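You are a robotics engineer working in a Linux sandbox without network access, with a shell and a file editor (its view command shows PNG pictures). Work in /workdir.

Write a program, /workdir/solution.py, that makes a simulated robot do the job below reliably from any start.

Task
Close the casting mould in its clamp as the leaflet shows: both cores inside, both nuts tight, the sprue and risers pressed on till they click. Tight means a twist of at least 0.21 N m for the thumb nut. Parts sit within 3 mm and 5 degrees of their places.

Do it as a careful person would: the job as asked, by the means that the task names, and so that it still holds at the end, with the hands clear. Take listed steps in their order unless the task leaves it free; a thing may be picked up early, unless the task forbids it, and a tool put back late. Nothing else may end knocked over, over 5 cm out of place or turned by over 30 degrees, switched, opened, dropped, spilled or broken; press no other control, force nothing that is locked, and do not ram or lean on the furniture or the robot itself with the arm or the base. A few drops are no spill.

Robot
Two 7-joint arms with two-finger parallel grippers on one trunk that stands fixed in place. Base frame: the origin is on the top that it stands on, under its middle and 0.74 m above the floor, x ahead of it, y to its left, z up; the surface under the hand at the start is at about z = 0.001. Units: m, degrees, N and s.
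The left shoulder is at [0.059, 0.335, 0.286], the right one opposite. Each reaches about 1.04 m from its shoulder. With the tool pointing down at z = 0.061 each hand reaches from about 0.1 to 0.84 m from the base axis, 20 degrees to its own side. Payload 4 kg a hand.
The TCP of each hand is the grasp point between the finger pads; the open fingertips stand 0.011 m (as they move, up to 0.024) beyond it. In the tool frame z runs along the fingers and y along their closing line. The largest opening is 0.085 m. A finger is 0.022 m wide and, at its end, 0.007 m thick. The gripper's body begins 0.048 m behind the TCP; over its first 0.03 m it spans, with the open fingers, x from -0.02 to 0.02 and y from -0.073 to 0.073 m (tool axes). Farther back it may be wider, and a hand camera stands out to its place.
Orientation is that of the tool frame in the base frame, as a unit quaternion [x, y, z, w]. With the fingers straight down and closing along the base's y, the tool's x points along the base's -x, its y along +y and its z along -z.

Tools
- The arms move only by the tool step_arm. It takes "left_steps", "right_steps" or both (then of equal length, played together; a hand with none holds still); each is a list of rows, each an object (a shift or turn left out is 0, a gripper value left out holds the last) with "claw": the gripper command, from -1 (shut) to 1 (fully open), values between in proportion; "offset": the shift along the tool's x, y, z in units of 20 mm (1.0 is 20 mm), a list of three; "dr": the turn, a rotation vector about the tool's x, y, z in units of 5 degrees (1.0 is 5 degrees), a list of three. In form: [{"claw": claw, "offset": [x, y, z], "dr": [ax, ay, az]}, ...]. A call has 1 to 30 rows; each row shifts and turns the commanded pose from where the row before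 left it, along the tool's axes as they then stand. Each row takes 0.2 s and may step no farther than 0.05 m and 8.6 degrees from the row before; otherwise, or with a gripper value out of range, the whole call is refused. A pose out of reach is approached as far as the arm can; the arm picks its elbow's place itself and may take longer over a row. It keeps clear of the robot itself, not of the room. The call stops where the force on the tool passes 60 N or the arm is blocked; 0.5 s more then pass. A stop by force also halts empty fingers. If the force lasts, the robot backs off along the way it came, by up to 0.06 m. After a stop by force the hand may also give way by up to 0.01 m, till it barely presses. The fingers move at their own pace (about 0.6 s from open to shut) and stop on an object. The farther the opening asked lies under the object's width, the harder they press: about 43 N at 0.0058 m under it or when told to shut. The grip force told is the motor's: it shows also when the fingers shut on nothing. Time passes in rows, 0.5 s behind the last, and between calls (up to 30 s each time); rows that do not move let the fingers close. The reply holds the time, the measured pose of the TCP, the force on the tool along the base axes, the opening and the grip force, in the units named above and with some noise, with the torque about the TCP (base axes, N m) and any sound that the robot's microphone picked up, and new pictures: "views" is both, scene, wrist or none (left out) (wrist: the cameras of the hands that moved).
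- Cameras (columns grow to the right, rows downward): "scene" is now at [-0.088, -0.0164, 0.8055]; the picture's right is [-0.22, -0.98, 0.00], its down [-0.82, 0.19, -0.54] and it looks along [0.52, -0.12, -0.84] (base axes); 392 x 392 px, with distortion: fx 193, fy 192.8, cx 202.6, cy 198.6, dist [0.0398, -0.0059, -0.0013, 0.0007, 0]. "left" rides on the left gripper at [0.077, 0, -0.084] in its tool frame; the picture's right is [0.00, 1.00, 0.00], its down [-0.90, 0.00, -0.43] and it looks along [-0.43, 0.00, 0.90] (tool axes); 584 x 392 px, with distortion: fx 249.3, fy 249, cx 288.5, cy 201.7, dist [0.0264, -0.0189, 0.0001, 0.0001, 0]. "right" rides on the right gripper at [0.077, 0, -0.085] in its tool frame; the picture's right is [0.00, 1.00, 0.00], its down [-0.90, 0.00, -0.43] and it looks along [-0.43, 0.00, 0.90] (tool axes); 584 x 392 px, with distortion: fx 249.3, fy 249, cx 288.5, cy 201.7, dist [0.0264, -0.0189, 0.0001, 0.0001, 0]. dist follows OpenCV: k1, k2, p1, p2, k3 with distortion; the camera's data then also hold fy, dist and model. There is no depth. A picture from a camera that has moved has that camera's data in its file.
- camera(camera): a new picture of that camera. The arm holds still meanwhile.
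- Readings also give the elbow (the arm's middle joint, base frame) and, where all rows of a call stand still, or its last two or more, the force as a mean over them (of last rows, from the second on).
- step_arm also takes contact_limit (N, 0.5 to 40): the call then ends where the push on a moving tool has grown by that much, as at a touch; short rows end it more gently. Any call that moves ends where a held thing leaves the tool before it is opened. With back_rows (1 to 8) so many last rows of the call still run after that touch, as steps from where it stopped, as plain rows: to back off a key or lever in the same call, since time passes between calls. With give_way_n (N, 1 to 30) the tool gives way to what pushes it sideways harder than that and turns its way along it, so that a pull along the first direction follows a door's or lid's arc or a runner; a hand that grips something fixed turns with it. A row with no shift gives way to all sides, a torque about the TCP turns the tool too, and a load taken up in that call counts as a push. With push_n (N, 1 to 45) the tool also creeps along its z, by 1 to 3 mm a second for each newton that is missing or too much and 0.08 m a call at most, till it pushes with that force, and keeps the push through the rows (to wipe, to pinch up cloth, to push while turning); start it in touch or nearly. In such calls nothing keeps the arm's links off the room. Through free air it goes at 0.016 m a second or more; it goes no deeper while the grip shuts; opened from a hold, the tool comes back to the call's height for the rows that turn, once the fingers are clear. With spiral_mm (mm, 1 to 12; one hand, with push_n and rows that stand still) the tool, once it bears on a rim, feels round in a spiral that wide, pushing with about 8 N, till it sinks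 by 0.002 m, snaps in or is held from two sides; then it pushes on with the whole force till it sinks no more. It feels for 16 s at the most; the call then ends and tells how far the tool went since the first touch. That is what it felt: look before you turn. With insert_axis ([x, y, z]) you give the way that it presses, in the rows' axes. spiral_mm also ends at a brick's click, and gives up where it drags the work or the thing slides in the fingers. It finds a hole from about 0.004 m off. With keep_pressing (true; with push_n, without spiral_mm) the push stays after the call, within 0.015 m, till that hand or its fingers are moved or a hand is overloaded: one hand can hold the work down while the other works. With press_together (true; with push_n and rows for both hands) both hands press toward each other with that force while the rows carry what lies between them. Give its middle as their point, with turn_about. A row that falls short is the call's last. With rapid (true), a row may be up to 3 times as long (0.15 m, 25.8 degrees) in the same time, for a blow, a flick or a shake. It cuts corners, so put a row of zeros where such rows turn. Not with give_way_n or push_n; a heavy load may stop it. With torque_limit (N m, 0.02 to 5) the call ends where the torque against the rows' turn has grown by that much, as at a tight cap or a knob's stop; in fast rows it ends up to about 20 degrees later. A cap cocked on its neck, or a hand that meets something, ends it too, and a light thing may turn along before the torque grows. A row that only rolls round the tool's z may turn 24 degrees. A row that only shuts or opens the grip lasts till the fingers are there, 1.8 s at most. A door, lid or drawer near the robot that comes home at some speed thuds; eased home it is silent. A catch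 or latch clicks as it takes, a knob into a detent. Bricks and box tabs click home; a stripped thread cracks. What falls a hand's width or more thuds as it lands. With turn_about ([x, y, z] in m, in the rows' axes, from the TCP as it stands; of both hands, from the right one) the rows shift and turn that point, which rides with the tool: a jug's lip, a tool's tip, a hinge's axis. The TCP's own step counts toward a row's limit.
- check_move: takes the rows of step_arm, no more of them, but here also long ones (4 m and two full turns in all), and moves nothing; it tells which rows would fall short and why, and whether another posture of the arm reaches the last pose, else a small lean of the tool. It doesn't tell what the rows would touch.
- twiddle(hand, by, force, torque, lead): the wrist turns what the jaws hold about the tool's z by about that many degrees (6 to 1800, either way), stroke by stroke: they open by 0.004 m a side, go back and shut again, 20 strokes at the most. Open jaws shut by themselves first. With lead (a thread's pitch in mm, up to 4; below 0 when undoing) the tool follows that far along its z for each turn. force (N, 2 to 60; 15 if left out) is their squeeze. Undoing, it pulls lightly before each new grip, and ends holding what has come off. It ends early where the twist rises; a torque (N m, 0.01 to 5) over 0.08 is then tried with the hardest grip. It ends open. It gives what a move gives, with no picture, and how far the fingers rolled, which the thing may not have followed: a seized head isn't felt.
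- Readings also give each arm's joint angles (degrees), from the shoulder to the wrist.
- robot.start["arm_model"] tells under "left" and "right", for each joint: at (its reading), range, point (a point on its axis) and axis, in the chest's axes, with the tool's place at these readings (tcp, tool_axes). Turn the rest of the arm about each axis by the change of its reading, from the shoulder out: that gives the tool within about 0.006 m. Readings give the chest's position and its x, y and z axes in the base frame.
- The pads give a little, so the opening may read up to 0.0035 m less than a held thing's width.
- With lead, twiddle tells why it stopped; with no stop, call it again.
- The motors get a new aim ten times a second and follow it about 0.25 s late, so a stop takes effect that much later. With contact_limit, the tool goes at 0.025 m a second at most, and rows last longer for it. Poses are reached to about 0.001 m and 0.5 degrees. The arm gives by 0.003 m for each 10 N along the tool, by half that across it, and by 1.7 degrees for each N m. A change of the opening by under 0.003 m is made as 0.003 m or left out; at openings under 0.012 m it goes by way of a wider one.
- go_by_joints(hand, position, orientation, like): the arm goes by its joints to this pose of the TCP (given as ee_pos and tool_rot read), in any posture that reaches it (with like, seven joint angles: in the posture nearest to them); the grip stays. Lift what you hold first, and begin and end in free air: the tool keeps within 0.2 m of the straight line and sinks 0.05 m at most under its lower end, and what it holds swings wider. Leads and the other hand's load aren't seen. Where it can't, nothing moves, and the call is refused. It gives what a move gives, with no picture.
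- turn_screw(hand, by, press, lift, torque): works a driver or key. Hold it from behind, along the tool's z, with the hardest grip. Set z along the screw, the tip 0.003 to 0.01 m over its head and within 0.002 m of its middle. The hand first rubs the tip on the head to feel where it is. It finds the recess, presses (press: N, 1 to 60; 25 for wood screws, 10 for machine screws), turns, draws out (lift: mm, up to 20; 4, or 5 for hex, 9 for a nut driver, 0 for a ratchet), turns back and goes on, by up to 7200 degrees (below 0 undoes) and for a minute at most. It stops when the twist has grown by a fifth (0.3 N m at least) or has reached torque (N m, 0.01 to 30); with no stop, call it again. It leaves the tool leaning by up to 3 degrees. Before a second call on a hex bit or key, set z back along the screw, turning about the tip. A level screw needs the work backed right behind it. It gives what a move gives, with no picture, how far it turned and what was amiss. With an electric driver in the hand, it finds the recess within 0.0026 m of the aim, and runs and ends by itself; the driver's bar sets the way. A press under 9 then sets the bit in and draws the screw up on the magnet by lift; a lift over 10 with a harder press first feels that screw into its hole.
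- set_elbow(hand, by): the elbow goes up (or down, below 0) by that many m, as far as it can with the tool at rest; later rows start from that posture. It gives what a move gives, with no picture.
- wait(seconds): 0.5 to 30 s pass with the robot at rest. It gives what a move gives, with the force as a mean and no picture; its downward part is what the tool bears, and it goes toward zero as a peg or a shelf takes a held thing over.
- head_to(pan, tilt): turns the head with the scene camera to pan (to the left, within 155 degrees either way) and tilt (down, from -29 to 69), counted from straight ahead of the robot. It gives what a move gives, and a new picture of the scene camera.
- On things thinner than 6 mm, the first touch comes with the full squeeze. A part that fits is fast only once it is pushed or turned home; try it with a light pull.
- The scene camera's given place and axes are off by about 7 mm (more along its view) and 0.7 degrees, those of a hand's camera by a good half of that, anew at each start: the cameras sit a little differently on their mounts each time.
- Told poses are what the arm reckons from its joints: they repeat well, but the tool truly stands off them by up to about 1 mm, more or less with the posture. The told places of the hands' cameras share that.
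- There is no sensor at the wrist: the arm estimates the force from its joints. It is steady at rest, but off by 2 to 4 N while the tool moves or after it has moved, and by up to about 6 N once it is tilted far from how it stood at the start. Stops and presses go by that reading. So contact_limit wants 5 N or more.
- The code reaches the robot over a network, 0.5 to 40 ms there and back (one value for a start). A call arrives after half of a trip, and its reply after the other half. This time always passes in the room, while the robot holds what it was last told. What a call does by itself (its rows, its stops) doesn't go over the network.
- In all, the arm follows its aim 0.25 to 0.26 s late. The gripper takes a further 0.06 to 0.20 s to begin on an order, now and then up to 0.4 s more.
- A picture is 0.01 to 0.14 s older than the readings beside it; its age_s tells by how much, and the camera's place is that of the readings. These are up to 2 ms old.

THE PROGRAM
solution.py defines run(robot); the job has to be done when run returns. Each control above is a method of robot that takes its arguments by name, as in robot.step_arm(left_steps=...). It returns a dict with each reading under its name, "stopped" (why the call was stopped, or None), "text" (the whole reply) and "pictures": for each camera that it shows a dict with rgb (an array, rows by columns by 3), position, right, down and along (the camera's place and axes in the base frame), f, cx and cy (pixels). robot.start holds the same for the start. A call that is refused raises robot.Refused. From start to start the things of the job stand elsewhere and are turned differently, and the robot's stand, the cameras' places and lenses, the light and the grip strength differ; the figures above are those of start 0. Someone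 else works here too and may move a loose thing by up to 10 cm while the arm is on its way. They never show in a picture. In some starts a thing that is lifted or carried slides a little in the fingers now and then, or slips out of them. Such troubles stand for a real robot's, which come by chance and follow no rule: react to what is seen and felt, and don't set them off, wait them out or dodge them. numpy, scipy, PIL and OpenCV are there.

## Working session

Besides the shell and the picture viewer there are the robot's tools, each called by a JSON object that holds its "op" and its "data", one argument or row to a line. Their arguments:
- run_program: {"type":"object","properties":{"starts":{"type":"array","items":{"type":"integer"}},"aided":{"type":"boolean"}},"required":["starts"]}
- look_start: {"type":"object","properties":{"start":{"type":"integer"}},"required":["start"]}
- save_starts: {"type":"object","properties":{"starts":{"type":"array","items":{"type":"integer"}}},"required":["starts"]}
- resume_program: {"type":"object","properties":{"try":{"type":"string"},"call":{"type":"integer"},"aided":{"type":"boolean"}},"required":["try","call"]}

Start 0 reads:
t: 0.0
left_ee_pos: [0.4258, 0.1739, 0.3673]
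left_tool_rot: [0.0, 1.0, 0.0, 0.0]
left_force: [0.0, 0.0, 0.0]
left_ft_torque: [0.0, 0.0, 0.0]
left_opening: 0.0853
left_finger_force: 0.2
left_joint angles: [-5.5, 14.9, -38.0, 81.5, 9.1, 86.7, 147.9]
left_elbow: [0.1628, 0.347, 0.6931]
right_ee_pos: [0.4286, -0.166, 0.3587]
right_tool_rot: [0.0, 1.0, 0.0, 0.0]
right_force: [0.0, 0.0, 0.0]
right_ft_torque: [0.0, 0.0, 0.0]
right_opening: 0.0853
right_finger_force: 0.1
right_joint angles: [-10.2, 17.9, -47.6, 81.6, 13.1, 86.2, 143.1]
right_elbow: [0.1821, -0.359, 0.6881]
chest position: [-0.0001, -0.0001, 0.2857]
chest axes: [[1.0, 0.0, 0.0], [0.0, 1.0, 0.0], [0.0, 0.0, 1.0]]
head pan, tilt: [-12.8, 57.5]
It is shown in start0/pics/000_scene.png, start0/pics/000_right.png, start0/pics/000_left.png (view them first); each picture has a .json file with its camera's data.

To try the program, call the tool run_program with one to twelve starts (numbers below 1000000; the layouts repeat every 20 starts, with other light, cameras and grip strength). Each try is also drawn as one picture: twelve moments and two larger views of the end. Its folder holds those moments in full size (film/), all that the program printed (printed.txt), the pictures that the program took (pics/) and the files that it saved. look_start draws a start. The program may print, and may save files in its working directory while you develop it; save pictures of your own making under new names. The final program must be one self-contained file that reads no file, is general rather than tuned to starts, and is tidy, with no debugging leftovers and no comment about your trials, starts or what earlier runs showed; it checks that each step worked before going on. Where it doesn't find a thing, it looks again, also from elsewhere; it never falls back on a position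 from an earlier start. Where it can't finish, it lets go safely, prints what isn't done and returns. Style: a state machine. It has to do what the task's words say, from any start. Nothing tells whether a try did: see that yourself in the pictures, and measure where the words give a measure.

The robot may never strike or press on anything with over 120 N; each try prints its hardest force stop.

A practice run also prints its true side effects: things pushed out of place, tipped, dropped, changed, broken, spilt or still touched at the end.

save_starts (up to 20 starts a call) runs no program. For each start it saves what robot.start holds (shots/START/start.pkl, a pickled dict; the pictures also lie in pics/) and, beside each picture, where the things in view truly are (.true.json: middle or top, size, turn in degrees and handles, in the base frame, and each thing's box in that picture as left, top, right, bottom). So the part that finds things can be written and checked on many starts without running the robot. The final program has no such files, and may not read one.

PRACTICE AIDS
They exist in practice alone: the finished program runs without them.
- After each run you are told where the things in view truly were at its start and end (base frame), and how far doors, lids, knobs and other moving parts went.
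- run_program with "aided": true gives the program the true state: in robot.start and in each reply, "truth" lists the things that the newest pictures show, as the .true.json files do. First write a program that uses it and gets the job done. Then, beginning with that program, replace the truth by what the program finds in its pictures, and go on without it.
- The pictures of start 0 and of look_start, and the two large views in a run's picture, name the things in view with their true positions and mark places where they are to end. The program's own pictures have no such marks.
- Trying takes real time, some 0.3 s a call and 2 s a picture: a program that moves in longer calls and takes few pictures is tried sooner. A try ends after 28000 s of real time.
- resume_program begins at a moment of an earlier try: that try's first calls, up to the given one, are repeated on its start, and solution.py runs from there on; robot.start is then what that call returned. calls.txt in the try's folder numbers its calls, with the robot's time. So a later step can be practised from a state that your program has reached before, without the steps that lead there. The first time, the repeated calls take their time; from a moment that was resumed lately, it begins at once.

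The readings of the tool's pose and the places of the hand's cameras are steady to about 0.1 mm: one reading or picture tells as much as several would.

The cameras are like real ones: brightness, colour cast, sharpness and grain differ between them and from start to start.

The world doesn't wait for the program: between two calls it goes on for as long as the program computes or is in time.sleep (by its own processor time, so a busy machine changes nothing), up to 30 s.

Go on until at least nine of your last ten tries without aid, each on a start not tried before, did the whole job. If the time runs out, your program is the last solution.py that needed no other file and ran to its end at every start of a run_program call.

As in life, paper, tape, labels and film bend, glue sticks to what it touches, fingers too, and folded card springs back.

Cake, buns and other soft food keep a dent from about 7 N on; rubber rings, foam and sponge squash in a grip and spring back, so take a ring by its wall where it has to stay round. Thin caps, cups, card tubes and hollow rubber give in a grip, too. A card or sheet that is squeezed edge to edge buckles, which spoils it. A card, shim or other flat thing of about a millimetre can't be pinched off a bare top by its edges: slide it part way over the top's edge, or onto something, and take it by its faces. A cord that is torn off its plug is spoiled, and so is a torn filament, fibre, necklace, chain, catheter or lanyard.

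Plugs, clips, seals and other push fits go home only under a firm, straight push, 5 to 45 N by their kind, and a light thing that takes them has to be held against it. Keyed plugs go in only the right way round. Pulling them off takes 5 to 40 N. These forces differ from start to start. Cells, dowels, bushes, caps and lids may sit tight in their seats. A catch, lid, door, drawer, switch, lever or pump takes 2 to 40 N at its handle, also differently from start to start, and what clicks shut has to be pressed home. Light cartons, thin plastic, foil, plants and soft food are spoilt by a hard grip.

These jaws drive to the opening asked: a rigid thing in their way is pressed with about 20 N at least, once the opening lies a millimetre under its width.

```bash
cd /workdir; ls -laR . | head -50; for f in start0/pics/*.json; do echo $f; cat $f; echo; done; nproc; free -g; python3 -c "import cv2, scipy, numpy; print(cv2.__version__, scipy.__version__, numpy.__version__)"; pip list 2>/dev/null
```

```text
.:
total 16
drwxr-xr-x  4 agent agent 4096 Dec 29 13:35 .
drwxr-xr-x 22 root  root  4096 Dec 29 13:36 ..
drwxr-xr-x  2 agent agent 4096 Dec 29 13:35 pics
drwxr-xr-x  3 agent agent 4096 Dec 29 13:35 start0

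./pics:
total 8
drwxr-xr-x 2 agent agent 4096 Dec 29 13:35 .
drwxr-xr-x 4 agent agent 4096 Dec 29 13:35 ..

./start0:
total 12
drwxr-xr-x 3 agent agent 4096 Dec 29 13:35 .
drwxr-xr-x 4 agent agent 4096 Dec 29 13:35 ..
drwxr-xr-x 2 agent agent 4096 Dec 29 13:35 pics

./start0/pics:
total 936
drwxr-xr-x 2 agent agent   4096 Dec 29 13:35 .
drwxr-xr-x 3 agent agent   4096 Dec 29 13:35 ..
-rw-r--r-- 1 agent agent    274 Jan  1  1970 000_left.json
-rw-r--r-- 1 agent agent 329415 Jan  1  1970 000_left.png
-rw-r--r-- 1 agent agent    272 Jan  1  1970 000_right.json
-rw-r--r-- 1 agent agent 343449 Jan  1  1970 000_right.png
-rw-r--r-- 1 agent agent    279 Jan  1  1970 000_scene.json
-rw-r--r-- 1 agent agent 259606 Jan  1  1970 000_scene.png
start0/pics/000_left.json
{"position": [0.3492, 0.1746, 0.4525], "right": [-0.0011, 1.0, -0.0004], "down": [0.9026, 0.0012, 0.4305], "along": [0.4305, 0.0001, -0.9026], "f": 249.3, "cx": 288.5, "cy": 201.7, "fy": 249.0, "dist": [0.0264, -0.0189, 0.0001, 0.0001, 0], "model": "radial", "age_s": 0.098}
start0/pics/000_right.json
{"position": [0.3522, -0.1658, 0.4434], "right": [0.0002, 1.0, 0.0004], "down": [0.903, -0.0003, 0.4297], "along": [0.4297, 0.0004, -0.903], "f": 249.3, "cx": 288.5, "cy": 201.7, "fy": 249.0, "dist": [0.0264, -0.0189, 0.0001, 0.0001, 0], "model": "radial", "age_s": 0.096}
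start0/pics/000_scene.json
{"position": [-0.088, -0.0164, 0.8055], "right": [-0.2216, -0.9751, 0.0], "down": [-0.8222, 0.1868, -0.5376], "along": [0.5243, -0.1191, -0.8432], "f": 193.0, "cx": 202.6, "cy": 198.6, "fy": 192.8, "dist": [0.0398, -0.0059, -0.0013, 0.0007, 0], "model": "radial", "age_s": 0.116}
2
               total        used        free      shared  buff/cache   available
Mem:               3           0           3           0           0           3
Swap:              0           0           0
4.12.0 1.16.1 2.3.5
```

View /workdir/start0/pics/000_scene.png

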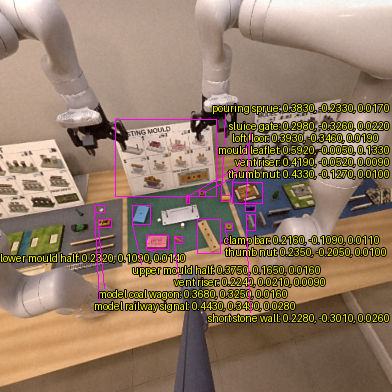

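View /workdir/start0/pics/000_right.png

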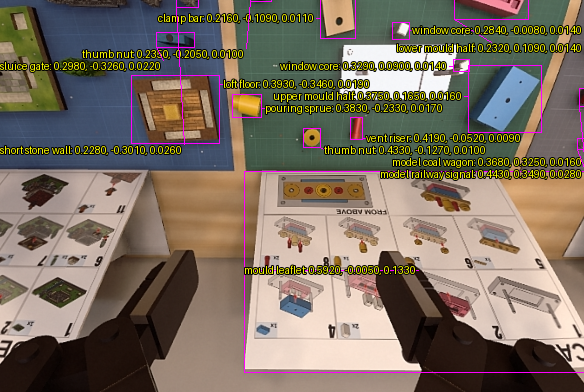

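View /workdir/start0/pics/000_left.png

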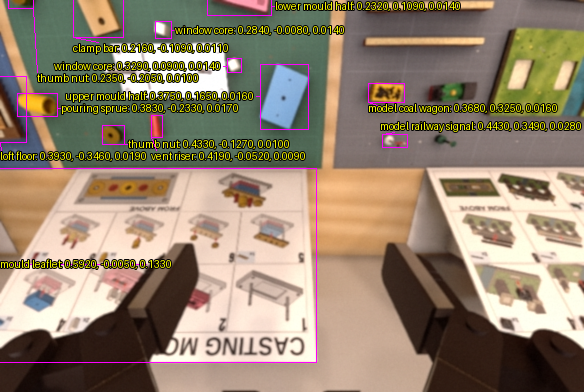

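{"op": "save_starts", "data": {
  "starts": [0,1,2,3,4,5,6,7,8,9,10,11,12,13,14,15,16,17,18,19]
}}

```text
shots/0: start.pkl, pics/000_scene.true.json, pics/000_right.true.json, pics/000_left.true.json
shots/1: start.pkl, pics/000_scene.true.json, pics/000_right.true.json, pics/000_left.true.json
shots/2: start.pkl, pics/000_scene.true.json, pics/000_right.true.json, pics/000_left.true.json
shots/3: start.pkl, pics/000_scene.true.json, pics/000_right.true.json, pics/000_left.true.json
shots/4: start.pkl, pics/000_scene.true.json, pics/000_right.true.json, pics/000_left.true.json
shots/5: start.pkl, pics/000_scene.true.json, pics/000_right.true.json, pics/000_left.true.json
shots/6: start.pkl, pics/000_scene.true.json, pics/000_right.true.json, pics/000_left.true.json
shots/7: start.pkl, pics/000_scene.true.json, pics/000_right.true.json, pics/000_left.true.json
shots/8: start.pkl, pics/000_scene.true.json, pics/000_right.true.json, pics/000_left.true.json
shots/9: start.pkl, pics/000_scene.true.json, pics/000_right.true.json, pics/000_left.true.json
shots/10: start.pkl, pics/000_scene.true.json, pics/000_right.true.json, pics/000_left.true.json
shots/11: start.pkl, pics/000_scene.true.json, pics/000_right.true.json, pics/000_left.true.json
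shots/12: start.pkl, pics/000_scene.true.json, pics/000_right.true.json, pics/000_left.true.json
shots/13: start.pkl, pics/000_scene.true.json, pics/000_right.true.json, pics/000_left.true.json
shots/14: start.pkl, pics/000_scene.true.json, pics/000_right.true.json, pics/000_left.true.json
shots/15: start.pkl, pics/000_scene.true.json, pics/000_right.true.json, pics/000_left.true.json
shots/16: start.pkl, pics/000_scene.true.json, pics/000_right.true.json, pics/000_left.true.json
shots/17: start.pkl, pics/000_scene.true.json, pics/000_right.true.json, pics/000_left.true.json
shots/18: start.pkl, pics/000_scene.true.json, pics/000_right.true.json, pics/000_left.true.json
shots/19: start.pkl, pics/000_scene.true.json, pics/000_right.true.json, pics/000_left.true.json
```

{"op": "look_start", "data": {
  "start": 1
}}

```text
t: 0.0
left_ee_pos: [0.3904, 0.2434, 0.3434]
left_tool_rot: [0.0, 1.0, 0.0, 0.001]
left_force: [0.0, 0.0, 0.0]
left_ft_torque: [0.0, 0.0, 0.0]
left_opening: 0.0852
left_finger_force: 0.1
left_joint angles: [127.9, -32.2, 77.3, 97.0, 31.3, 90.7, 127.6]
left_elbow: [0.203, 0.4959, 0.6451]
right_ee_pos: [0.3641, -0.0952, 0.3566]
right_tool_rot: [0.0, 1.0, 0.0, 0.0]
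right_force: [0.0, 0.0, 0.0]
right_ft_torque: [0.0, 0.0, 0.0]
right_opening: 0.0852
right_finger_force: 0.1
right_joint angles: [21.0, 10.9, -20.5, 85.9, 3.8, 83.8, 138.4]
right_elbow: [0.135, -0.308, 0.699]
chest position: [-0.0001, -0.0, 0.2857]
chest axes: [[1.0, -0.0002, 0.0], [0.0002, 1.0, 0.0], [0.0, 0.0, 1.0]]
head pan, tilt: [26.1, 61.5]
pictures: runs/002_start1/pics/000_scene.png, runs/002_start1/pics/000_right.png, runs/002_start1/pics/000_left.png
```

```bash
cd /workdir; ls -R shots/0 runs; python3 -c "
import json,pickle
for c in ['scene','left','right']:
    d=json.load(open(f'shots/0/pics/000_{c}.true.json'))
    print(c, type(d))
    for t in (d if isinstance(d,list) else d.items()): print('  ',t)
s=pickle.load(open('shots/0/start.pkl','rb'))
for k,v in s.items():
    if k!='pictures': print(k,':',v)
for k,v in s['pictures'].items(): print(k,{a:(b if a!='rgb' else b.shape) for a,b in v.items()})
"
```

```text
runs:
002_start1

runs/002_start1:
pics

runs/002_start1/pics:
000_left.json
000_left.png
000_right.json
000_right.png
000_scene.json
000_scene.png

shots/0:
pics
start.pkl

shots/0/pics:
000_left.json
000_left.png
000_left.true.json
000_right.json
000_right.png
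000_right.true.json
000_scene.json
000_scene.png
000_scene.true.json
scene <class 'dict'>
   ('time_s', 0.0)
   ('things', [{'name': 'lower mould half', 'centre': [0.232, 0.109, 0.014], 'size': [0.08, 0.05, 0.024], 'yaw': -102.0, 'tilt': 0, 'foot_top_z': [0.002, 0.026], 'box': [146, 235, 168, 249]}, {'name': 'window core', 'centre': [0.329, 0.09, 0.014], 'size': [0.013, 0.013, 0.023], 'yaw': -66.0, 'tilt': 0, 'foot_top_z': [0.002, 0.025]}, {'name': 'window core', 'centre': [0.284, -0.008, 0.014], 'size': [0.013, 0.013, 0.023], 'yaw': -108.0, 'tilt': 0, 'foot_top_z': [0.002, 0.025]}, {'name': 'upper mould half', 'centre': [0.375, 0.165, 0.016], 'size': [0.08, 0.05, 0.028], 'yaw': 159.0, 'tilt': 0, 'foot_top_z': [0.002, 0.031], 'box': [132, 205, 150, 224]}, {'name': 'clamp bar', 'centre': [0.216, -0.109, 0.011], 'size': [0.144, 0.04, 0.018], 'yaw': 13.0, 'tilt': 0, 'foot_top_z': [0.002, 0.02], 'box': [197, 219, 220, 253]}, {'name': 'thumb nut', 'centre': [0.235, -0.205, 0.01], 'size': [0.029, 0.029, 0.016], 'yaw': 119.0, 'tilt': 0, 'foot_top_z': [0.002, 0.018], 'box': [225, 223, 232, 230]}, {'name': 'vent riser', 'centre': [0.224, 0.021, 0.009], 'size': [0.016, 0.016, 0.034], 'yaw': -132.0, 'tilt': 94, 'foot_top_z': [0.0, 0.019], 'box': [174, 236, 182, 243]}, {'name': 'thumb nut', 'centre': [0.433, -0.127, 0.01], 'size': [0.029, 0.029, 0.016], 'yaw': -89.0, 'tilt': 0, 'foot_top_z': [0.002, 0.018], 'box': [199, 191, 205, 196]}, {'name': 'vent riser', 'centre': [0.419, -0.052, 0.009], 'size': [0.016, 0.016, 0.034], 'yaw': 176.0, 'tilt': 94, 'foot_top_z': [0.0, 0.019], 'box': [186, 195, 189, 203]}, {'name': 'pouring sprue', 'centre': [0.383, -0.233, 0.017], 'size': [0.029, 0.029, 0.04], 'yaw': -103.0, 'tilt': 90, 'foot_top_z': [0.002, 0.031], 'box': [221, 195, 230, 201]}, {'name':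 'mould leaflet', 'centre': [0.592, -0.005, 0.133], 'size': [0.42, 0.193, 0.265], 'yaw': -90.0, 'tilt': 0, 'foot_top_z': [0.0, 0.265], 'box': [115, 119, 216, 196]}, {'name': 'model coal wagon', 'centre': [0.368, 0.325, 0.016], 'size': [0.044, 0.024, 0.027], 'yaw': -94.0, 'tilt': 0, 'foot_top_z': [0.002, 0.029], 'box': [98, 219, 111, 227]}, {'name': 'model railway signal', 'centre': [0.443, 0.349, 0.028], 'size': [0.022, 0.015, 0.052], 'yaw': -90.0, 'tilt': 0, 'foot_top_z': [0.002, 0.054], 'box': [94, 205, 104, 212]}, {'name': 'loft floor', 'centre': [0.393, -0.346, 0.019], 'size': [0.116, 0.096, 0.034], 'yaw': -87.0, 'tilt': 0, 'foot_top_z': [0.002, 0.036], 'box': [232, 182, 262, 203]}, {'name': 'sluice gate', 'centre': [0.298, -0.326, 0.022], 'size': [0.037, 0.01, 0.04], 'yaw': -94.0, 'tilt': 0, 'foot_top_z': [0.002, 0.042], 'box': [245, 205, 255, 211]}, {'name': 'short stone wall', 'centre': [0.228, -0.301, 0.026], 'size': [0.059, 0.014, 0.048], 'yaw': 0.0, 'tilt': 0, 'foot_top_z': [0.002, 0.05], 'box': [246, 214, 255, 230]}])
left <class 'dict'>
   ('time_s', 0.0)
   ('things', [{'name': 'lower mould half', 'centre': [0.232, 0.109, 0.014], 'size': [0.08, 0.05, 0.024], 'yaw': -102.0, 'tilt': 0, 'foot_top_z': [0.002, 0.026], 'box': [207, -10, 271, 15]}, {'name': 'window core', 'centre': [0.329, 0.09, 0.014], 'size': [0.013, 0.013, 0.023], 'yaw': -66.0, 'tilt': 0, 'foot_top_z': [0.002, 0.025], 'box': [227, 58, 241, 72]}, {'name': 'window core', 'centre': [0.284, -0.008, 0.014], 'size': [0.013, 0.013, 0.023], 'yaw': -108.0, 'tilt': 0, 'foot_top_z': [0.002, 0.025], 'box': [155, 21, 171, 38]}, {'name': 'upper mould half', 'centre': [0.375, 0.165, 0.016], 'size': [0.08, 0.05, 0.028], 'yaw': 159.0, 'tilt': 0, 'foot_top_z': [0.002, 0.031], 'box': [260, 64, 308, 129]}, {'name':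 'clamp bar', 'centre': [0.216, -0.109, 0.011], 'size': [0.144, 0.04, 0.018], 'yaw': 13.0, 'tilt': 0, 'foot_top_z': [0.002, 0.02], 'box': [73, -9, 123, 37]}, {'name': 'thumb nut', 'centre': [0.235, -0.205, 0.01], 'size': [0.029, 0.029, 0.016], 'yaw': 119.0, 'tilt': 0, 'foot_top_z': [0.002, 0.018], 'box': [8, -5, 33, 8]}, {'name': 'vent riser', 'centre': [0.224, 0.021, 0.009], 'size': [0.016, 0.016, 0.034], 'yaw': -132.0, 'tilt': 94, 'foot_top_z': [0.0, 0.019]}, {'name': 'thumb nut', 'centre': [0.433, -0.127, 0.01], 'size': [0.029, 0.029, 0.016], 'yaw': -89.0, 'tilt': 0, 'foot_top_z': [0.002, 0.018], 'box': [102, 125, 124, 144]}, {'name': 'vent riser', 'centre': [0.419, -0.052, 0.009], 'size': [0.016, 0.016, 0.034], 'yaw': 176.0, 'tilt': 94, 'foot_top_z': [0.0, 0.019], 'box': [151, 115, 162, 137]}, {'name': 'pouring sprue', 'centre': [0.383, -0.233, 0.017], 'size': [0.029, 0.029, 0.04], 'yaw': -103.0, 'tilt': 90, 'foot_top_z': [0.002, 0.031], 'box': [17, 93, 57, 116]}, {'name': 'mould leaflet', 'centre': [0.592, -0.005, 0.133], 'size': [0.42, 0.193, 0.265], 'yaw': -90.0, 'tilt': 0, 'foot_top_z': [0.0, 0.265], 'box': [-23, 168, 316, 362]}, {'name': 'model coal wagon', 'centre': [0.368, 0.325, 0.016], 'size': [0.044, 0.024, 0.027], 'yaw': -94.0, 'tilt': 0, 'foot_top_z': [0.002, 0.029], 'box': [368, 83, 404, 102]}, {'name': 'model railway signal', 'centre': [0.443, 0.349, 0.028], 'size': [0.022, 0.015, 0.052], 'yaw': -90.0, 'tilt': 0, 'foot_top_z': [0.002, 0.054], 'box': [382, 134, 407, 147]}, {'name': 'loft floor', 'centre': [0.393, -0.346, 0.019], 'size': [0.116, 0.096, 0.034], 'yaw': -87.0, 'tilt': 0, 'foot_top_z': [0.002, 0.036], 'box': [-23, 76, 26, 142]}, {'name': 'sluice gate', 'centre': [0.298, -0.326, 0.022], 'size': [0.037, 0.01, 0.04], 'yaw': -94.0, 'tilt': 0, 'foot_top_z':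 [0.002, 0.042]}, {'name': 'short stone wall', 'centre': [0.228, -0.301, 0.026], 'size': [0.059, 0.014, 0.048], 'yaw': 0.0, 'tilt': 0, 'foot_top_z': [0.002, 0.05]}])
right <class 'dict'>
   ('time_s', 0.0)
   ('things', [{'name': 'lower mould half', 'centre': [0.232, 0.109, 0.014], 'size': [0.08, 0.05, 0.024], 'yaw': -102.0, 'tilt': 0, 'foot_top_z': [0.002, 0.026], 'box': [454, -9, 528, 19]}, {'name': 'window core', 'centre': [0.329, 0.09, 0.014], 'size': [0.013, 0.013, 0.023], 'yaw': -66.0, 'tilt': 0, 'foot_top_z': [0.002, 0.025], 'box': [453, 59, 469, 71]}, {'name': 'window core', 'centre': [0.284, -0.008, 0.014], 'size': [0.013, 0.013, 0.023], 'yaw': -108.0, 'tilt': 0, 'foot_top_z': [0.002, 0.025], 'box': [392, 22, 409, 39]}, {'name': 'upper mould half', 'centre': [0.375, 0.165, 0.016], 'size': [0.08, 0.05, 0.028], 'yaw': 159.0, 'tilt': 0, 'foot_top_z': [0.002, 0.031], 'box': [468, 65, 541, 132]}, {'name': 'clamp bar', 'centre': [0.216, -0.109, 0.011], 'size': [0.144, 0.04, 0.018], 'yaw': 13.0, 'tilt': 0, 'foot_top_z': [0.002, 0.02], 'box': [320, -10, 355, 38]}, {'name': 'thumb nut', 'centre': [0.235, -0.205, 0.01], 'size': [0.029, 0.029, 0.016], 'yaw': 119.0, 'tilt': 0, 'foot_top_z': [0.002, 0.018], 'box': [250, -10, 271, 1]}, {'name': 'vent riser', 'centre': [0.224, 0.021, 0.009], 'size': [0.016, 0.016, 0.034], 'yaw': -132.0, 'tilt': 94, 'foot_top_z': [0.0, 0.019]}, {'name': 'thumb nut', 'centre': [0.433, -0.127, 0.01], 'size': [0.029, 0.029, 0.016], 'yaw': -89.0, 'tilt': 0, 'foot_top_z': [0.002, 0.018], 'box': [303, 128, 320, 147]}, {'name': 'vent riser', 'centre': [0.419, -0.052, 0.009], 'size': [0.016, 0.016, 0.034], 'yaw': 176.0, 'tilt': 94, 'foot_top_z': [0.0, 0.019], 'box': [350, 117, 362, 139]}, {'name': 'pouring sprue', 'centre': [0.383, -0.233, 0.017], 'size':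 [0.029, 0.029, 0.04], 'yaw': -103.0, 'tilt': 90, 'foot_top_z': [0.002, 0.031], 'box': [232, 94, 261, 117]}, {'name': 'mould leaflet', 'centre': [0.592, -0.005, 0.133], 'size': [0.42, 0.193, 0.265], 'yaw': -90.0, 'tilt': 0, 'foot_top_z': [0.0, 0.265], 'box': [244, 171, 600, 372]}, {'name': 'model coal wagon', 'centre': [0.368, 0.325, 0.016], 'size': [0.044, 0.024, 0.027], 'yaw': -94.0, 'tilt': 0, 'foot_top_z': [0.002, 0.029], 'box': [579, 88, 599, 106]}, {'name': 'model railway signal', 'centre': [0.443, 0.349, 0.028], 'size': [0.022, 0.015, 0.052], 'yaw': -90.0, 'tilt': 0, 'foot_top_z': [0.002, 0.054], 'box': [577, 138, 600, 149]}, {'name': 'loft floor', 'centre': [0.393, -0.346, 0.019], 'size': [0.116, 0.096, 0.034], 'yaw': -87.0, 'tilt': 0, 'foot_top_z': [0.002, 0.036], 'box': [131, 75, 219, 143]}, {'name': 'sluice gate', 'centre': [0.298, -0.326, 0.022], 'size': [0.037, 0.01, 0.04], 'yaw': -94.0, 'tilt': 0, 'foot_top_z': [0.002, 0.042], 'box': [156, 32, 194, 47]}, {'name': 'short stone wall', 'centre': [0.228, -0.301, 0.026], 'size': [0.059, 0.014, 0.048], 'yaw': 0.0, 'tilt': 0, 'foot_top_z': [0.002, 0.05], 'box': [176, -10, 198, 7]}])
stopped : None
text : t: 0.0
left_ee_pos: [0.4258, 0.1739, 0.3673]
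left_tool_rot: [0.0, 1.0, 0.0, 0.0]
left_force: [0.0, 0.0, 0.0]
left_ft_torque: [0.0, 0.0, 0.0]
left_opening: 0.0853
left_finger_force: 0.2
left_joint angles: [-5.5, 14.9, -38.0, 81.5, 9.1, 86.7, 147.9]
left_elbow: [0.1628, 0.347, 0.6931]
right_ee_pos: [0.4286, -0.166, 0.3587]
right_tool_rot: [0.0, 1.0, 0.0, 0.0]
right_force: [0.0, 0.0, 0.0]
right_ft_torque: [0.0, 0.0, 0.0]
right_opening: 0.0853
right_finger_force: 0.1
right_joint angles: [-10.2, 17.9, -47.6, 81.6, 13.1, 86.2, 143.1]
right_elbow: [0.1821, -0.359, 0.6881]
chest position: [-0.0001, -0.0001, 0.2857]
chest axes: [[1.0, 0.0, 0.0], [0.0, 1.0, 0.0], [0.0, 0.0, 1.0]]
head pan, tilt: [-12.8, 57.5]
t : 0.0
left_ee_pos : [0.4258, 0.1739, 0.3673]
left_tool_rot : [0.0, 1.0, 0.0, 0.0]
left_force : [0.0, 0.0, 0.0]
left_ft_torque : [0.0, 0.0, 0.0]
left_opening : 0.0853
left_finger_force : 0.2
left_joint angles : [-5.5, 14.9, -38.0, 81.5, 9.1, 86.7, 147.9]
left_elbow : [0.1628, 0.347, 0.6931]
right_ee_pos : [0.4286, -0.166, 0.3587]
right_tool_rot : [0.0, 1.0, 0.0, 0.0]
right_force : [0.0, 0.0, 0.0]
right_ft_torque : [0.0, 0.0, 0.0]
right_opening : 0.0853
right_finger_force : 0.1
right_joint angles : [-10.2, 17.9, -47.6, 81.6, 13.1, 86.2, 143.1]
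right_elbow : [0.1821, -0.359, 0.6881]
chest position : [-0.0001, -0.0001, 0.2857]
chest axes : [[1.0, 0.0, 0.0], [0.0, 1.0, 0.0], [0.0, 0.0, 1.0]]
head pan, tilt : [-12.8, 57.5]
arm_model : {'left': {'at': [-5.48, 14.89, -38.04, 81.45, 9.11, 86.71, 147.85], 'range': [[-175.0, 175.0], [-126.0, 126.0], [-175.0, 175.0], [2.0, 145.0], [-175.0, 175.0], [-117.0, 117.0], [-175.0, 175.0]], 'point': [[0.06, 0.33, -0.1283], [0.0595, 0.3354, 0.0], [0.1127, 0.3469, 0.2033], [0.1632, 0.3467, 0.4077], [0.3361, 0.2306, 0.3969], [0.4256, 0.1742, 0.3909], [0.4256, 0.174, 0.2234]], 'axis': [[0.0, 0.0, -1.0], [-0.0956, 0.9954, 0.0], [0.2558, 0.0246, 0.9664], [0.5175, 0.8409, -0.1584], [0.8455, -0.531, -0.0566], [0.5319, 0.8468, -0.0003], [0.0006, -0.0007, -1.0]], 'slides': [False, False, False, False, False, False, False], 'tcp': [0.4257, 0.1739, 0.0814], 'tool_axes': [[-1.0, -0.0003, -0.0006], [-0.0003, 1.0, -0.0007], [0.0006, -0.0007, -1.0]]}, 'right': {'at': [-10.18, 17.94, -47.57, 81.55, 13.14, 86.24, 143.11], 'range': [[-175.0, 175.0], [-126.0, 126.0], [-175.0, 175.0], [2.0, 145.0], [-175.0, 175.0], [-117.0, 117.0], [-175.0, 175.0]], 'point': [[0.06, -0.33, -0.1283], [0.0591, -0.3353, 0.0], [0.1217, -0.353, 0.2002], [0.1818, -0.3594, 0.4018], [0.3446, -0.2297, 0.3895], [0.4291, -0.1662, 0.3826], [0.4289, -0.166, 0.2151]], 'axis': [[0.0, 0.0, 1.0], [0.1767, 0.9843, 0.0], [-0.3031, 0.0544, -0.9514], [-0.5719, 0.7882, 0.2273], [-0.7985, -0.5984, 0.0658], [-0.5997, 0.8002, 0.0005], [0.0005, -0.0002, 1.0]], 'slides': [False, False, False, False, False, False, False], 'tcp': [0.4288, -0.166, 0.0731], 'tool_axes': [[-1.0, 0.0008, 0.0005], [0.0008, 1.0, 0.0002], [-0.0005, 0.0002, -1.0]]}}
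scene {'position': array([-0.088 , -0.0164,  0.8055]), 'right': array([-0.2216, -0.9751,  0.    ]), 'down': array([-0.8222,  0.1868, -0.5376]), 'along': array([ 0.5243, -0.1191, -0.8432]), 'f': 193.0, 'cx': 202.6, 'cy': 198.6, 'fy': 192.8, 'dist': array([ 0.0398, -0.0059, -0.0013,  0.0007,  0.    ]), 'model': 'radial', 'age_s': 0.116, 'rgb': (392, 392, 3)}
right {'position': array([ 0.3522, -0.1658,  0.4434]), 'right': array([2.e-04, 1.e+00, 4.e-04]), 'down': array([ 9.030e-01, -3.000e-04,  4.297e-01]), 'along': array([ 4.297e-01,  4.000e-04, -9.030e-01]), 'f': 249.3, 'cx': 288.5, 'cy': 201.7, 'fy': 249.0, 'dist': array([ 0.0264, -0.0189,  0.0001,  0.0001,  0.    ]), 'model': 'radial', 'age_s': 0.096, 'rgb': (392, 584, 3)}
left {'position': array([0.3492, 0.1746, 0.4525]), 'right': array([-1.1e-03,  1.0e+00, -4.0e-04]), 'down': array([0.9026, 0.0012, 0.4305]), 'along': array([ 4.305e-01,  1.000e-04, -9.026e-01]), 'f': 249.3, 'cx': 288.5, 'cy': 201.7, 'fy': 249.0, 'dist': array([ 0.0264, -0.0189,  0.0001,  0.0001,  0.    ]), 'model': 'radial', 'age_s': 0.098, 'rgb': (392, 584, 3)}
```

View /workdir/runs/002_start1/pics/000_scene.png

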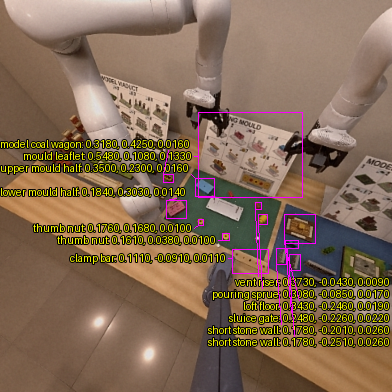

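```bash
cd /workdir; cat > tab.py <<'E'
import json,pickle
for s in range(20):
    T={}
    for c in ['scene','left','right']:
        for t in json.load(open(f'shots/{s}/pics/000_{c}.true.json'))['things']:
            T[(t['name'],tuple(t['centre']))]=t
    st=pickle.load(open(f'shots/{s}/start.pkl','rb'))
    print('==',s,st['left_ee_pos'],st['right_ee_pos'],st['head pan, tilt'],st['chest position'])
    for k,t in sorted(T.items()):
        if any(w in t['name'] for w in ['mould','core','clamp','nut','riser','sprue']):
            print('  %-17s %s y%5.0f t%3d %s'%(t['name'],t['centre'],t['yaw'],t['tilt'], t['size'] if s==0 else ''), {a:b for a,b in t.items() if a not in ('name','centre','yaw','tilt','size','box','foot_top_z')} or '')
E
python3 tab.py | head -140
```

```text
== 0 [0.4258, 0.1739, 0.3673] [0.4286, -0.166, 0.3587] [-12.8, 57.5] [-0.0001, -0.0001, 0.2857]
  clamp bar         [0.216, -0.109, 0.011] y   13 t  0 [0.144, 0.04, 0.018] 
  lower mould half  [0.232, 0.109, 0.014] y -102 t  0 [0.08, 0.05, 0.024] 
  mould leaflet     [0.592, -0.005, 0.133] y  -90 t  0 [0.42, 0.193, 0.265] 
  pouring sprue     [0.383, -0.233, 0.017] y -103 t 90 [0.029, 0.029, 0.04] 
  thumb nut         [0.235, -0.205, 0.01] y  119 t  0 [0.029, 0.029, 0.016] 
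  thumb nut         [0.433, -0.127, 0.01] y  -89 t  0 [0.029, 0.029, 0.016] 
  upper mould half  [0.375, 0.165, 0.016] y  159 t  0 [0.08, 0.05, 0.028] 
  vent riser        [0.224, 0.021, 0.009] y -132 t 94 [0.016, 0.016, 0.034] 
  vent riser        [0.419, -0.052, 0.009] y  176 t 94 [0.016, 0.016, 0.034] 
  window core       [0.284, -0.008, 0.014] y -108 t  0 [0.013, 0.013, 0.023] 
  window core       [0.329, 0.09, 0.014] y  -66 t  0 [0.013, 0.013, 0.023] 
== 1 [0.3904, 0.2434, 0.3434] [0.3641, -0.0952, 0.3566] [26.1, 61.5] [-0.0001, -0.0, 0.2857]
  clamp bar         [0.111, -0.091, 0.011] y   91 t  4  
  lower mould half  [0.184, 0.303, 0.014] y  150 t  0  
  mould leaflet     [0.548, 0.108, 0.133] y  -89 t  0  
  pouring sprue     [0.308, -0.085, 0.017] y  162 t 90  
  thumb nut         [0.161, 0.038, 0.01] y  -46 t  0  
  thumb nut         [0.176, 0.168, 0.01] y -152 t  0  
  upper mould half  [0.35, 0.23, 0.016] y -102 t  0  
  vent riser        [0.373, -0.043, 0.009] y   37 t 94  
  vent riser        [0.373, 0.095, 0.009] y   42 t 94  
  window core       [0.211, -0.089, 0.014] y  -98 t  0  
== 2 [0.4163, 0.1938, 0.3294] [0.4261, -0.1724, 0.3108] [-8.5, 66.5] [0.0, 0.0, 0.2857]
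  clamp bar         [0.22, -0.177, 0.011] y  159 t  0  
  lower mould half  [0.177, 0.153, 0.014] y  145 t  0  
  mould leaflet     [0.596, -0.009, 0.133] y  -91 t  0  
  pouring sprue     [0.225, -0.031, 0.017] y  -21 t 90  
  thumb nut         [0.366, -0.173, 0.01] y -128 t  0  
  thumb nut         [0.455, -0.157, 0.01] y -153 t  0  
  upper mould half  [0.374, 0.16, 0.016] y  -79 t  0  
  vent riser        [0.278, -0.084, 0.009] y  -77 t 94  
  vent riser        [0.44, -0.065, 0.009] y    2 t 94  
  window core       [0.262, 0.137, 0.014] y -111 t  0  
  window core       [0.389, 0.003, 0.014] y   31 t  0  
== 3 [0.4265, 0.1719, 0.3625] [0.4092, -0.209, 0.3594] [-0.9, 61.2] [0.0, -0.0, 0.2859]
  clamp bar         [0.246, -0.13, 0.011] y -101 t  0  
  lower mould half  [0.233, 0.102, 0.014] y  128 t  0  
  mould leaflet     [0.592, -0.005, 0.133] y  -90 t  0  
  pouring sprue     [0.381, -0.149, 0.017] y  -98 t 90  
  thumb nut         [0.165, -0.22, 0.01] y   99 t 11  
  thumb nut         [0.263, 0.02, 0.01] y  -71 t  0  
  upper mould half  [0.399, 0.151, 0.016] y   28 t  0  
  vent riser        [0.306, 0.088, 0.009] y  173 t 94  
  vent riser        [0.325, -0.141, 0.009] y  -24 t 94  
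  window core       [0.235, 0.246, 0.012] y  -36 t  0  
  window core       [0.422, -0.043, 0.014] y  -68 t  0  
== 4 [0.4899, 0.2353, 0.278] [0.3689, -0.0725, 0.3421] [-1.4, 58.0] [-0.0, -0.0, 0.2859]
  clamp bar         [0.171, -0.042, 0.011] y   97 t  0  
  lower mould half  [0.142, 0.18, 0.014] y -100 t  0  
  mould leaflet     [0.542, 0.045, 0.133] y  -90 t  0  
  pouring sprue     [0.189, 0.1, 0.017] y -174 t 90  
  thumb nut         [0.278, -0.154, 0.01] y  127 t  0  
  thumb nut         [0.367, 0.198, 0.01] y  138 t  0  
  upper mould half  [0.261, 0.252, 0.016] y  -49 t  0  
  vent riser        [0.229, 0.154, 0.009] y   71 t 94  
  vent riser        [0.394, -0.057, 0.009] y  -48 t 94  
  window core       [0.229, -0.119, 0.014] y   -7 t  0  
  window core       [0.345, -0.071, 0.014] y  -59 t  0  
== 5 [0.4788, 0.2578, 0.3217] [0.438, -0.1407, 0.3009] [0.7, 55.5] [-0.0001, -0.0001, 0.2859]
  clamp bar         [0.221, -0.05, 0.011] y  179 t  0  
  lower mould half  [0.268, 0.222, 0.014] y   21 t  0  
  mould leaflet     [0.642, 0.045, 0.133] y  -90 t  0  
  pouring sprue     [0.491, -0.122, 0.017] y  -18 t 90  
  thumb nut         [0.305, 0.035, 0.01] y  -21 t  0  
  thumb nut         [0.473, 0.024, 0.01] y -155 t  0  
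  upper mould half  [0.462, 0.177, 0.016] y  -28 t  0  
  vent riser        [0.263, -0.123, 0.009] y  -16 t 94  
  vent riser        [0.368, -0.128, 0.009] y  100 t 94  
  window core       [0.373, 0.17, 0.014] y  116 t  0  
  window core       [0.427, -0.105, 0.014] y   65 t  0  
== 6 [0.4582, 0.0332, 0.3809] [0.4145, -0.3519, 0.2948] [-15.4, 58.0] [-0.0001, 0.0002, 0.2857]
  clamp bar         [0.217, -0.188, 0.011] y  -79 t  0  
  lower mould half  [0.228, 0.096, 0.014] y  -58 t  0  
  mould leaflet     [0.601, -0.132, 0.133] y  -90 t  0  
  pouring sprue     [0.434, -0.006, 0.017] y  106 t 90  
  thumb nut         [0.41, -0.354, 0.008] y  -84 t  0  
  thumb nut         [0.413, -0.087, 0.01] y  -32 t  0  
  upper mould half  [0.341, 0.074, 0.016] y  -59 t  0  
  vent riser        [0.237, -0.06, 0.009] y -164 t 94  
  vent riser        [0.436, -0.203, 0.009] y  145 t 94  
  window core       [0.358, -0.244, 0.014] y -147 t  0  
  window core       [0.452, -0.134, 0.014] y -126 t  0  
== 7 [0.4423, 0.125, 0.3408] [0.457, -0.2945, 0.3031] [-9.9, 65.3] [0.0, 0.0001, 0.2857]
  clamp bar         [0.215, -0.25, 0.011] y   98 t  0  
  lower mould half  [0.294, 0.044, 0.014] y  -92 t  0  
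  mould leaflet     [0.6, -0.118, 0.133] y  -90 t  0  
  pouring sprue     [0.286, -0.239, 0.017] y  -41 t 90  
  thumb nut         [0.354, -0.253, 0.01] y  156 t  0  
  thumb nut         [0.411, -0.136, 0.01] y   88 t  0  
  upper mould half  [0.385, 0.143, 0.016] y  167 t  0  
  vent riser        [0.229, -0.004, 0.009] y   60 t 94  
  vent riser        [0.365, 0.056, 0.009] y   92 t 94  
  window core       [0.435, -0.019, 0.014] y -151 t  0  
== 8 [0.3561, 0.1216, 0.3806] [0.4704, -0.273, 0.28] [4.4, 63.5] [-0.0001, 0.0001, 0.2859]
  clamp bar         [0.227, -0.167, 0.011] y   -7 t  0  
  lower mould half  [0.29, 0.128, 0.014] y  -30 t  0  
  mould leaflet     [0.647, -0.011, 0.133] y  -89 t  0  
  pouring sprue     [0.44, -0.18, 0.017] y -176 t 90  
  thumb nut         [0.28, -0.084, 0.01] y -174 t  0  
  thumb nut         [0.463, 0.046, 0.01] y -157 t  0  
  upper mould half  [0.444, 0.115, 0.016] y   13 t  0  
  vent riser        [0.439, -0.075, 0.009] y -122 t 94  
  vent riser        [0.489, -0.039, 0.009] y   40 t 94  
  window core       [0.403, -0.241, 0.014] y   66 t  0  
  window core       [0.49, -0.112, 0.014] y  -54 t  0  
== 9 [0.4382, 0.1415, 0.2814] [0.4101, -0.2089, 0.3796] [-12.7, 56.9] [0.0003, -0.0, 0.2859]
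  clamp bar         [0.24, -0.124, 0.011] y  -51 t  0  
  lower mould half  [0.22, 0.173, 0.014] y -102 t  0  
  mould leaflet     [0.647, 0.117, 0.133] y  -89 t  0  
  pouring sprue     [0.487, 0.156, 0.017] y   89 t 90  
  thumb nut         [0.23, -0.003, 0.01] y  129 t  0  
  thumb nut         [0.416, -0.075, 0.01] y   27 t  0  
  upper mould half  [0.381, 0.2, 0.016] y  145 t  0  
  vent riser        [0.287, 0.068, 0.009] y   21 t 94  
  vent riser        [0.351, -0.171, 0.009] y  -59 t 94  
  window core       [0.301, 0.15, 0.014] y -109 t  0  
  window core       [0.431, -0.163, 0.014] y  171 t  0  
== 10 [0.4294, 0.1649, 0.3675] [0.3879, -0.2467, 0.3659] [-8.1, 61.1] [-0.0001, -0.0002, 0.2859]
  clamp bar         [0.228, -0.209, 0.011] y  166 t  0  
  lower mould half  [0.216, 0.171, 0.014] y   -7 t  3  
  pouring sprue     [0.4, 0.098, 0.017] y  163 t 90  
  thumb nut         [0.229, 0.1, 0.01] y  -76 t  0  
  thumb nut         [0.501, 0.013, 0.01] y   86 t  0  
  upper mould half  [0.449, 0.202, 0.016] y   47 t  0  
  vent riser        [0.224, -0.047, 0.009] y   51 t 94  
  vent riser        [0.239, 0.037, 0.009] y  -46 t 94  
  window core       [0.469, -0.092, 0.014] y  -15 t  0  
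  window core       [0.471, -0.129, 0.014] y   42 t  0  
== 11 [0.4259, 0.1734, 0.3368] [0.4406, -0.1319, 0.3376] [8.7, 57.6] [-0.0001, -0.0002, 0.286]
  clamp bar         [0.211, -0.143, 0.011] y   18 t  1  
  lower mould half  [0.213, 0.06, 0.014] y  -82 t  3  
  mould leaflet     [0.642, 0.045, 0.133] y  -90 t  0  
  pouring sprue     [0.296, 0.019, 0.017] y  -61 t 90  
  thumb nut         [0.475, -0.136, 0.01] y   37 t  0  
  thumb nut         [0.483, 0.056, 0.01] y -164 t  0  
  upper mould half  [0.285, 0.262, 0.016] y  158 t  0  
  vent riser        [0.268, 0.174, 0.009] y -130 t 94  
  vent riser        [0.321, -0.108, 0.009] y   15 t 94  
  window core       [0.466, -0.033, 0.014] y   49 t  0  
```

```bash
cd /workdir; python3 -c "
import cv2,numpy as np
ims=[cv2.imread(f'shots/{s}/pics/000_scene.png') for s in range(20)]
rows=[np.hstack(ims[i*4:i*4+4]) for i in range(5)]
cv2.imwrite('m1.png',np.vstack(rows[:3]));cv2.imwrite('m2.png',np.vstack(rows[3:]))
im=cv2.imread('shots/0/pics/000_right.png'); cv2.imwrite('a.png',cv2.resize(cv2.rotate(im,cv2.ROTATE_180),None,fx=2.5,fy=2.5,interpolation=cv2.INTER_CUBIC))
"
```

```text
(no output)
```

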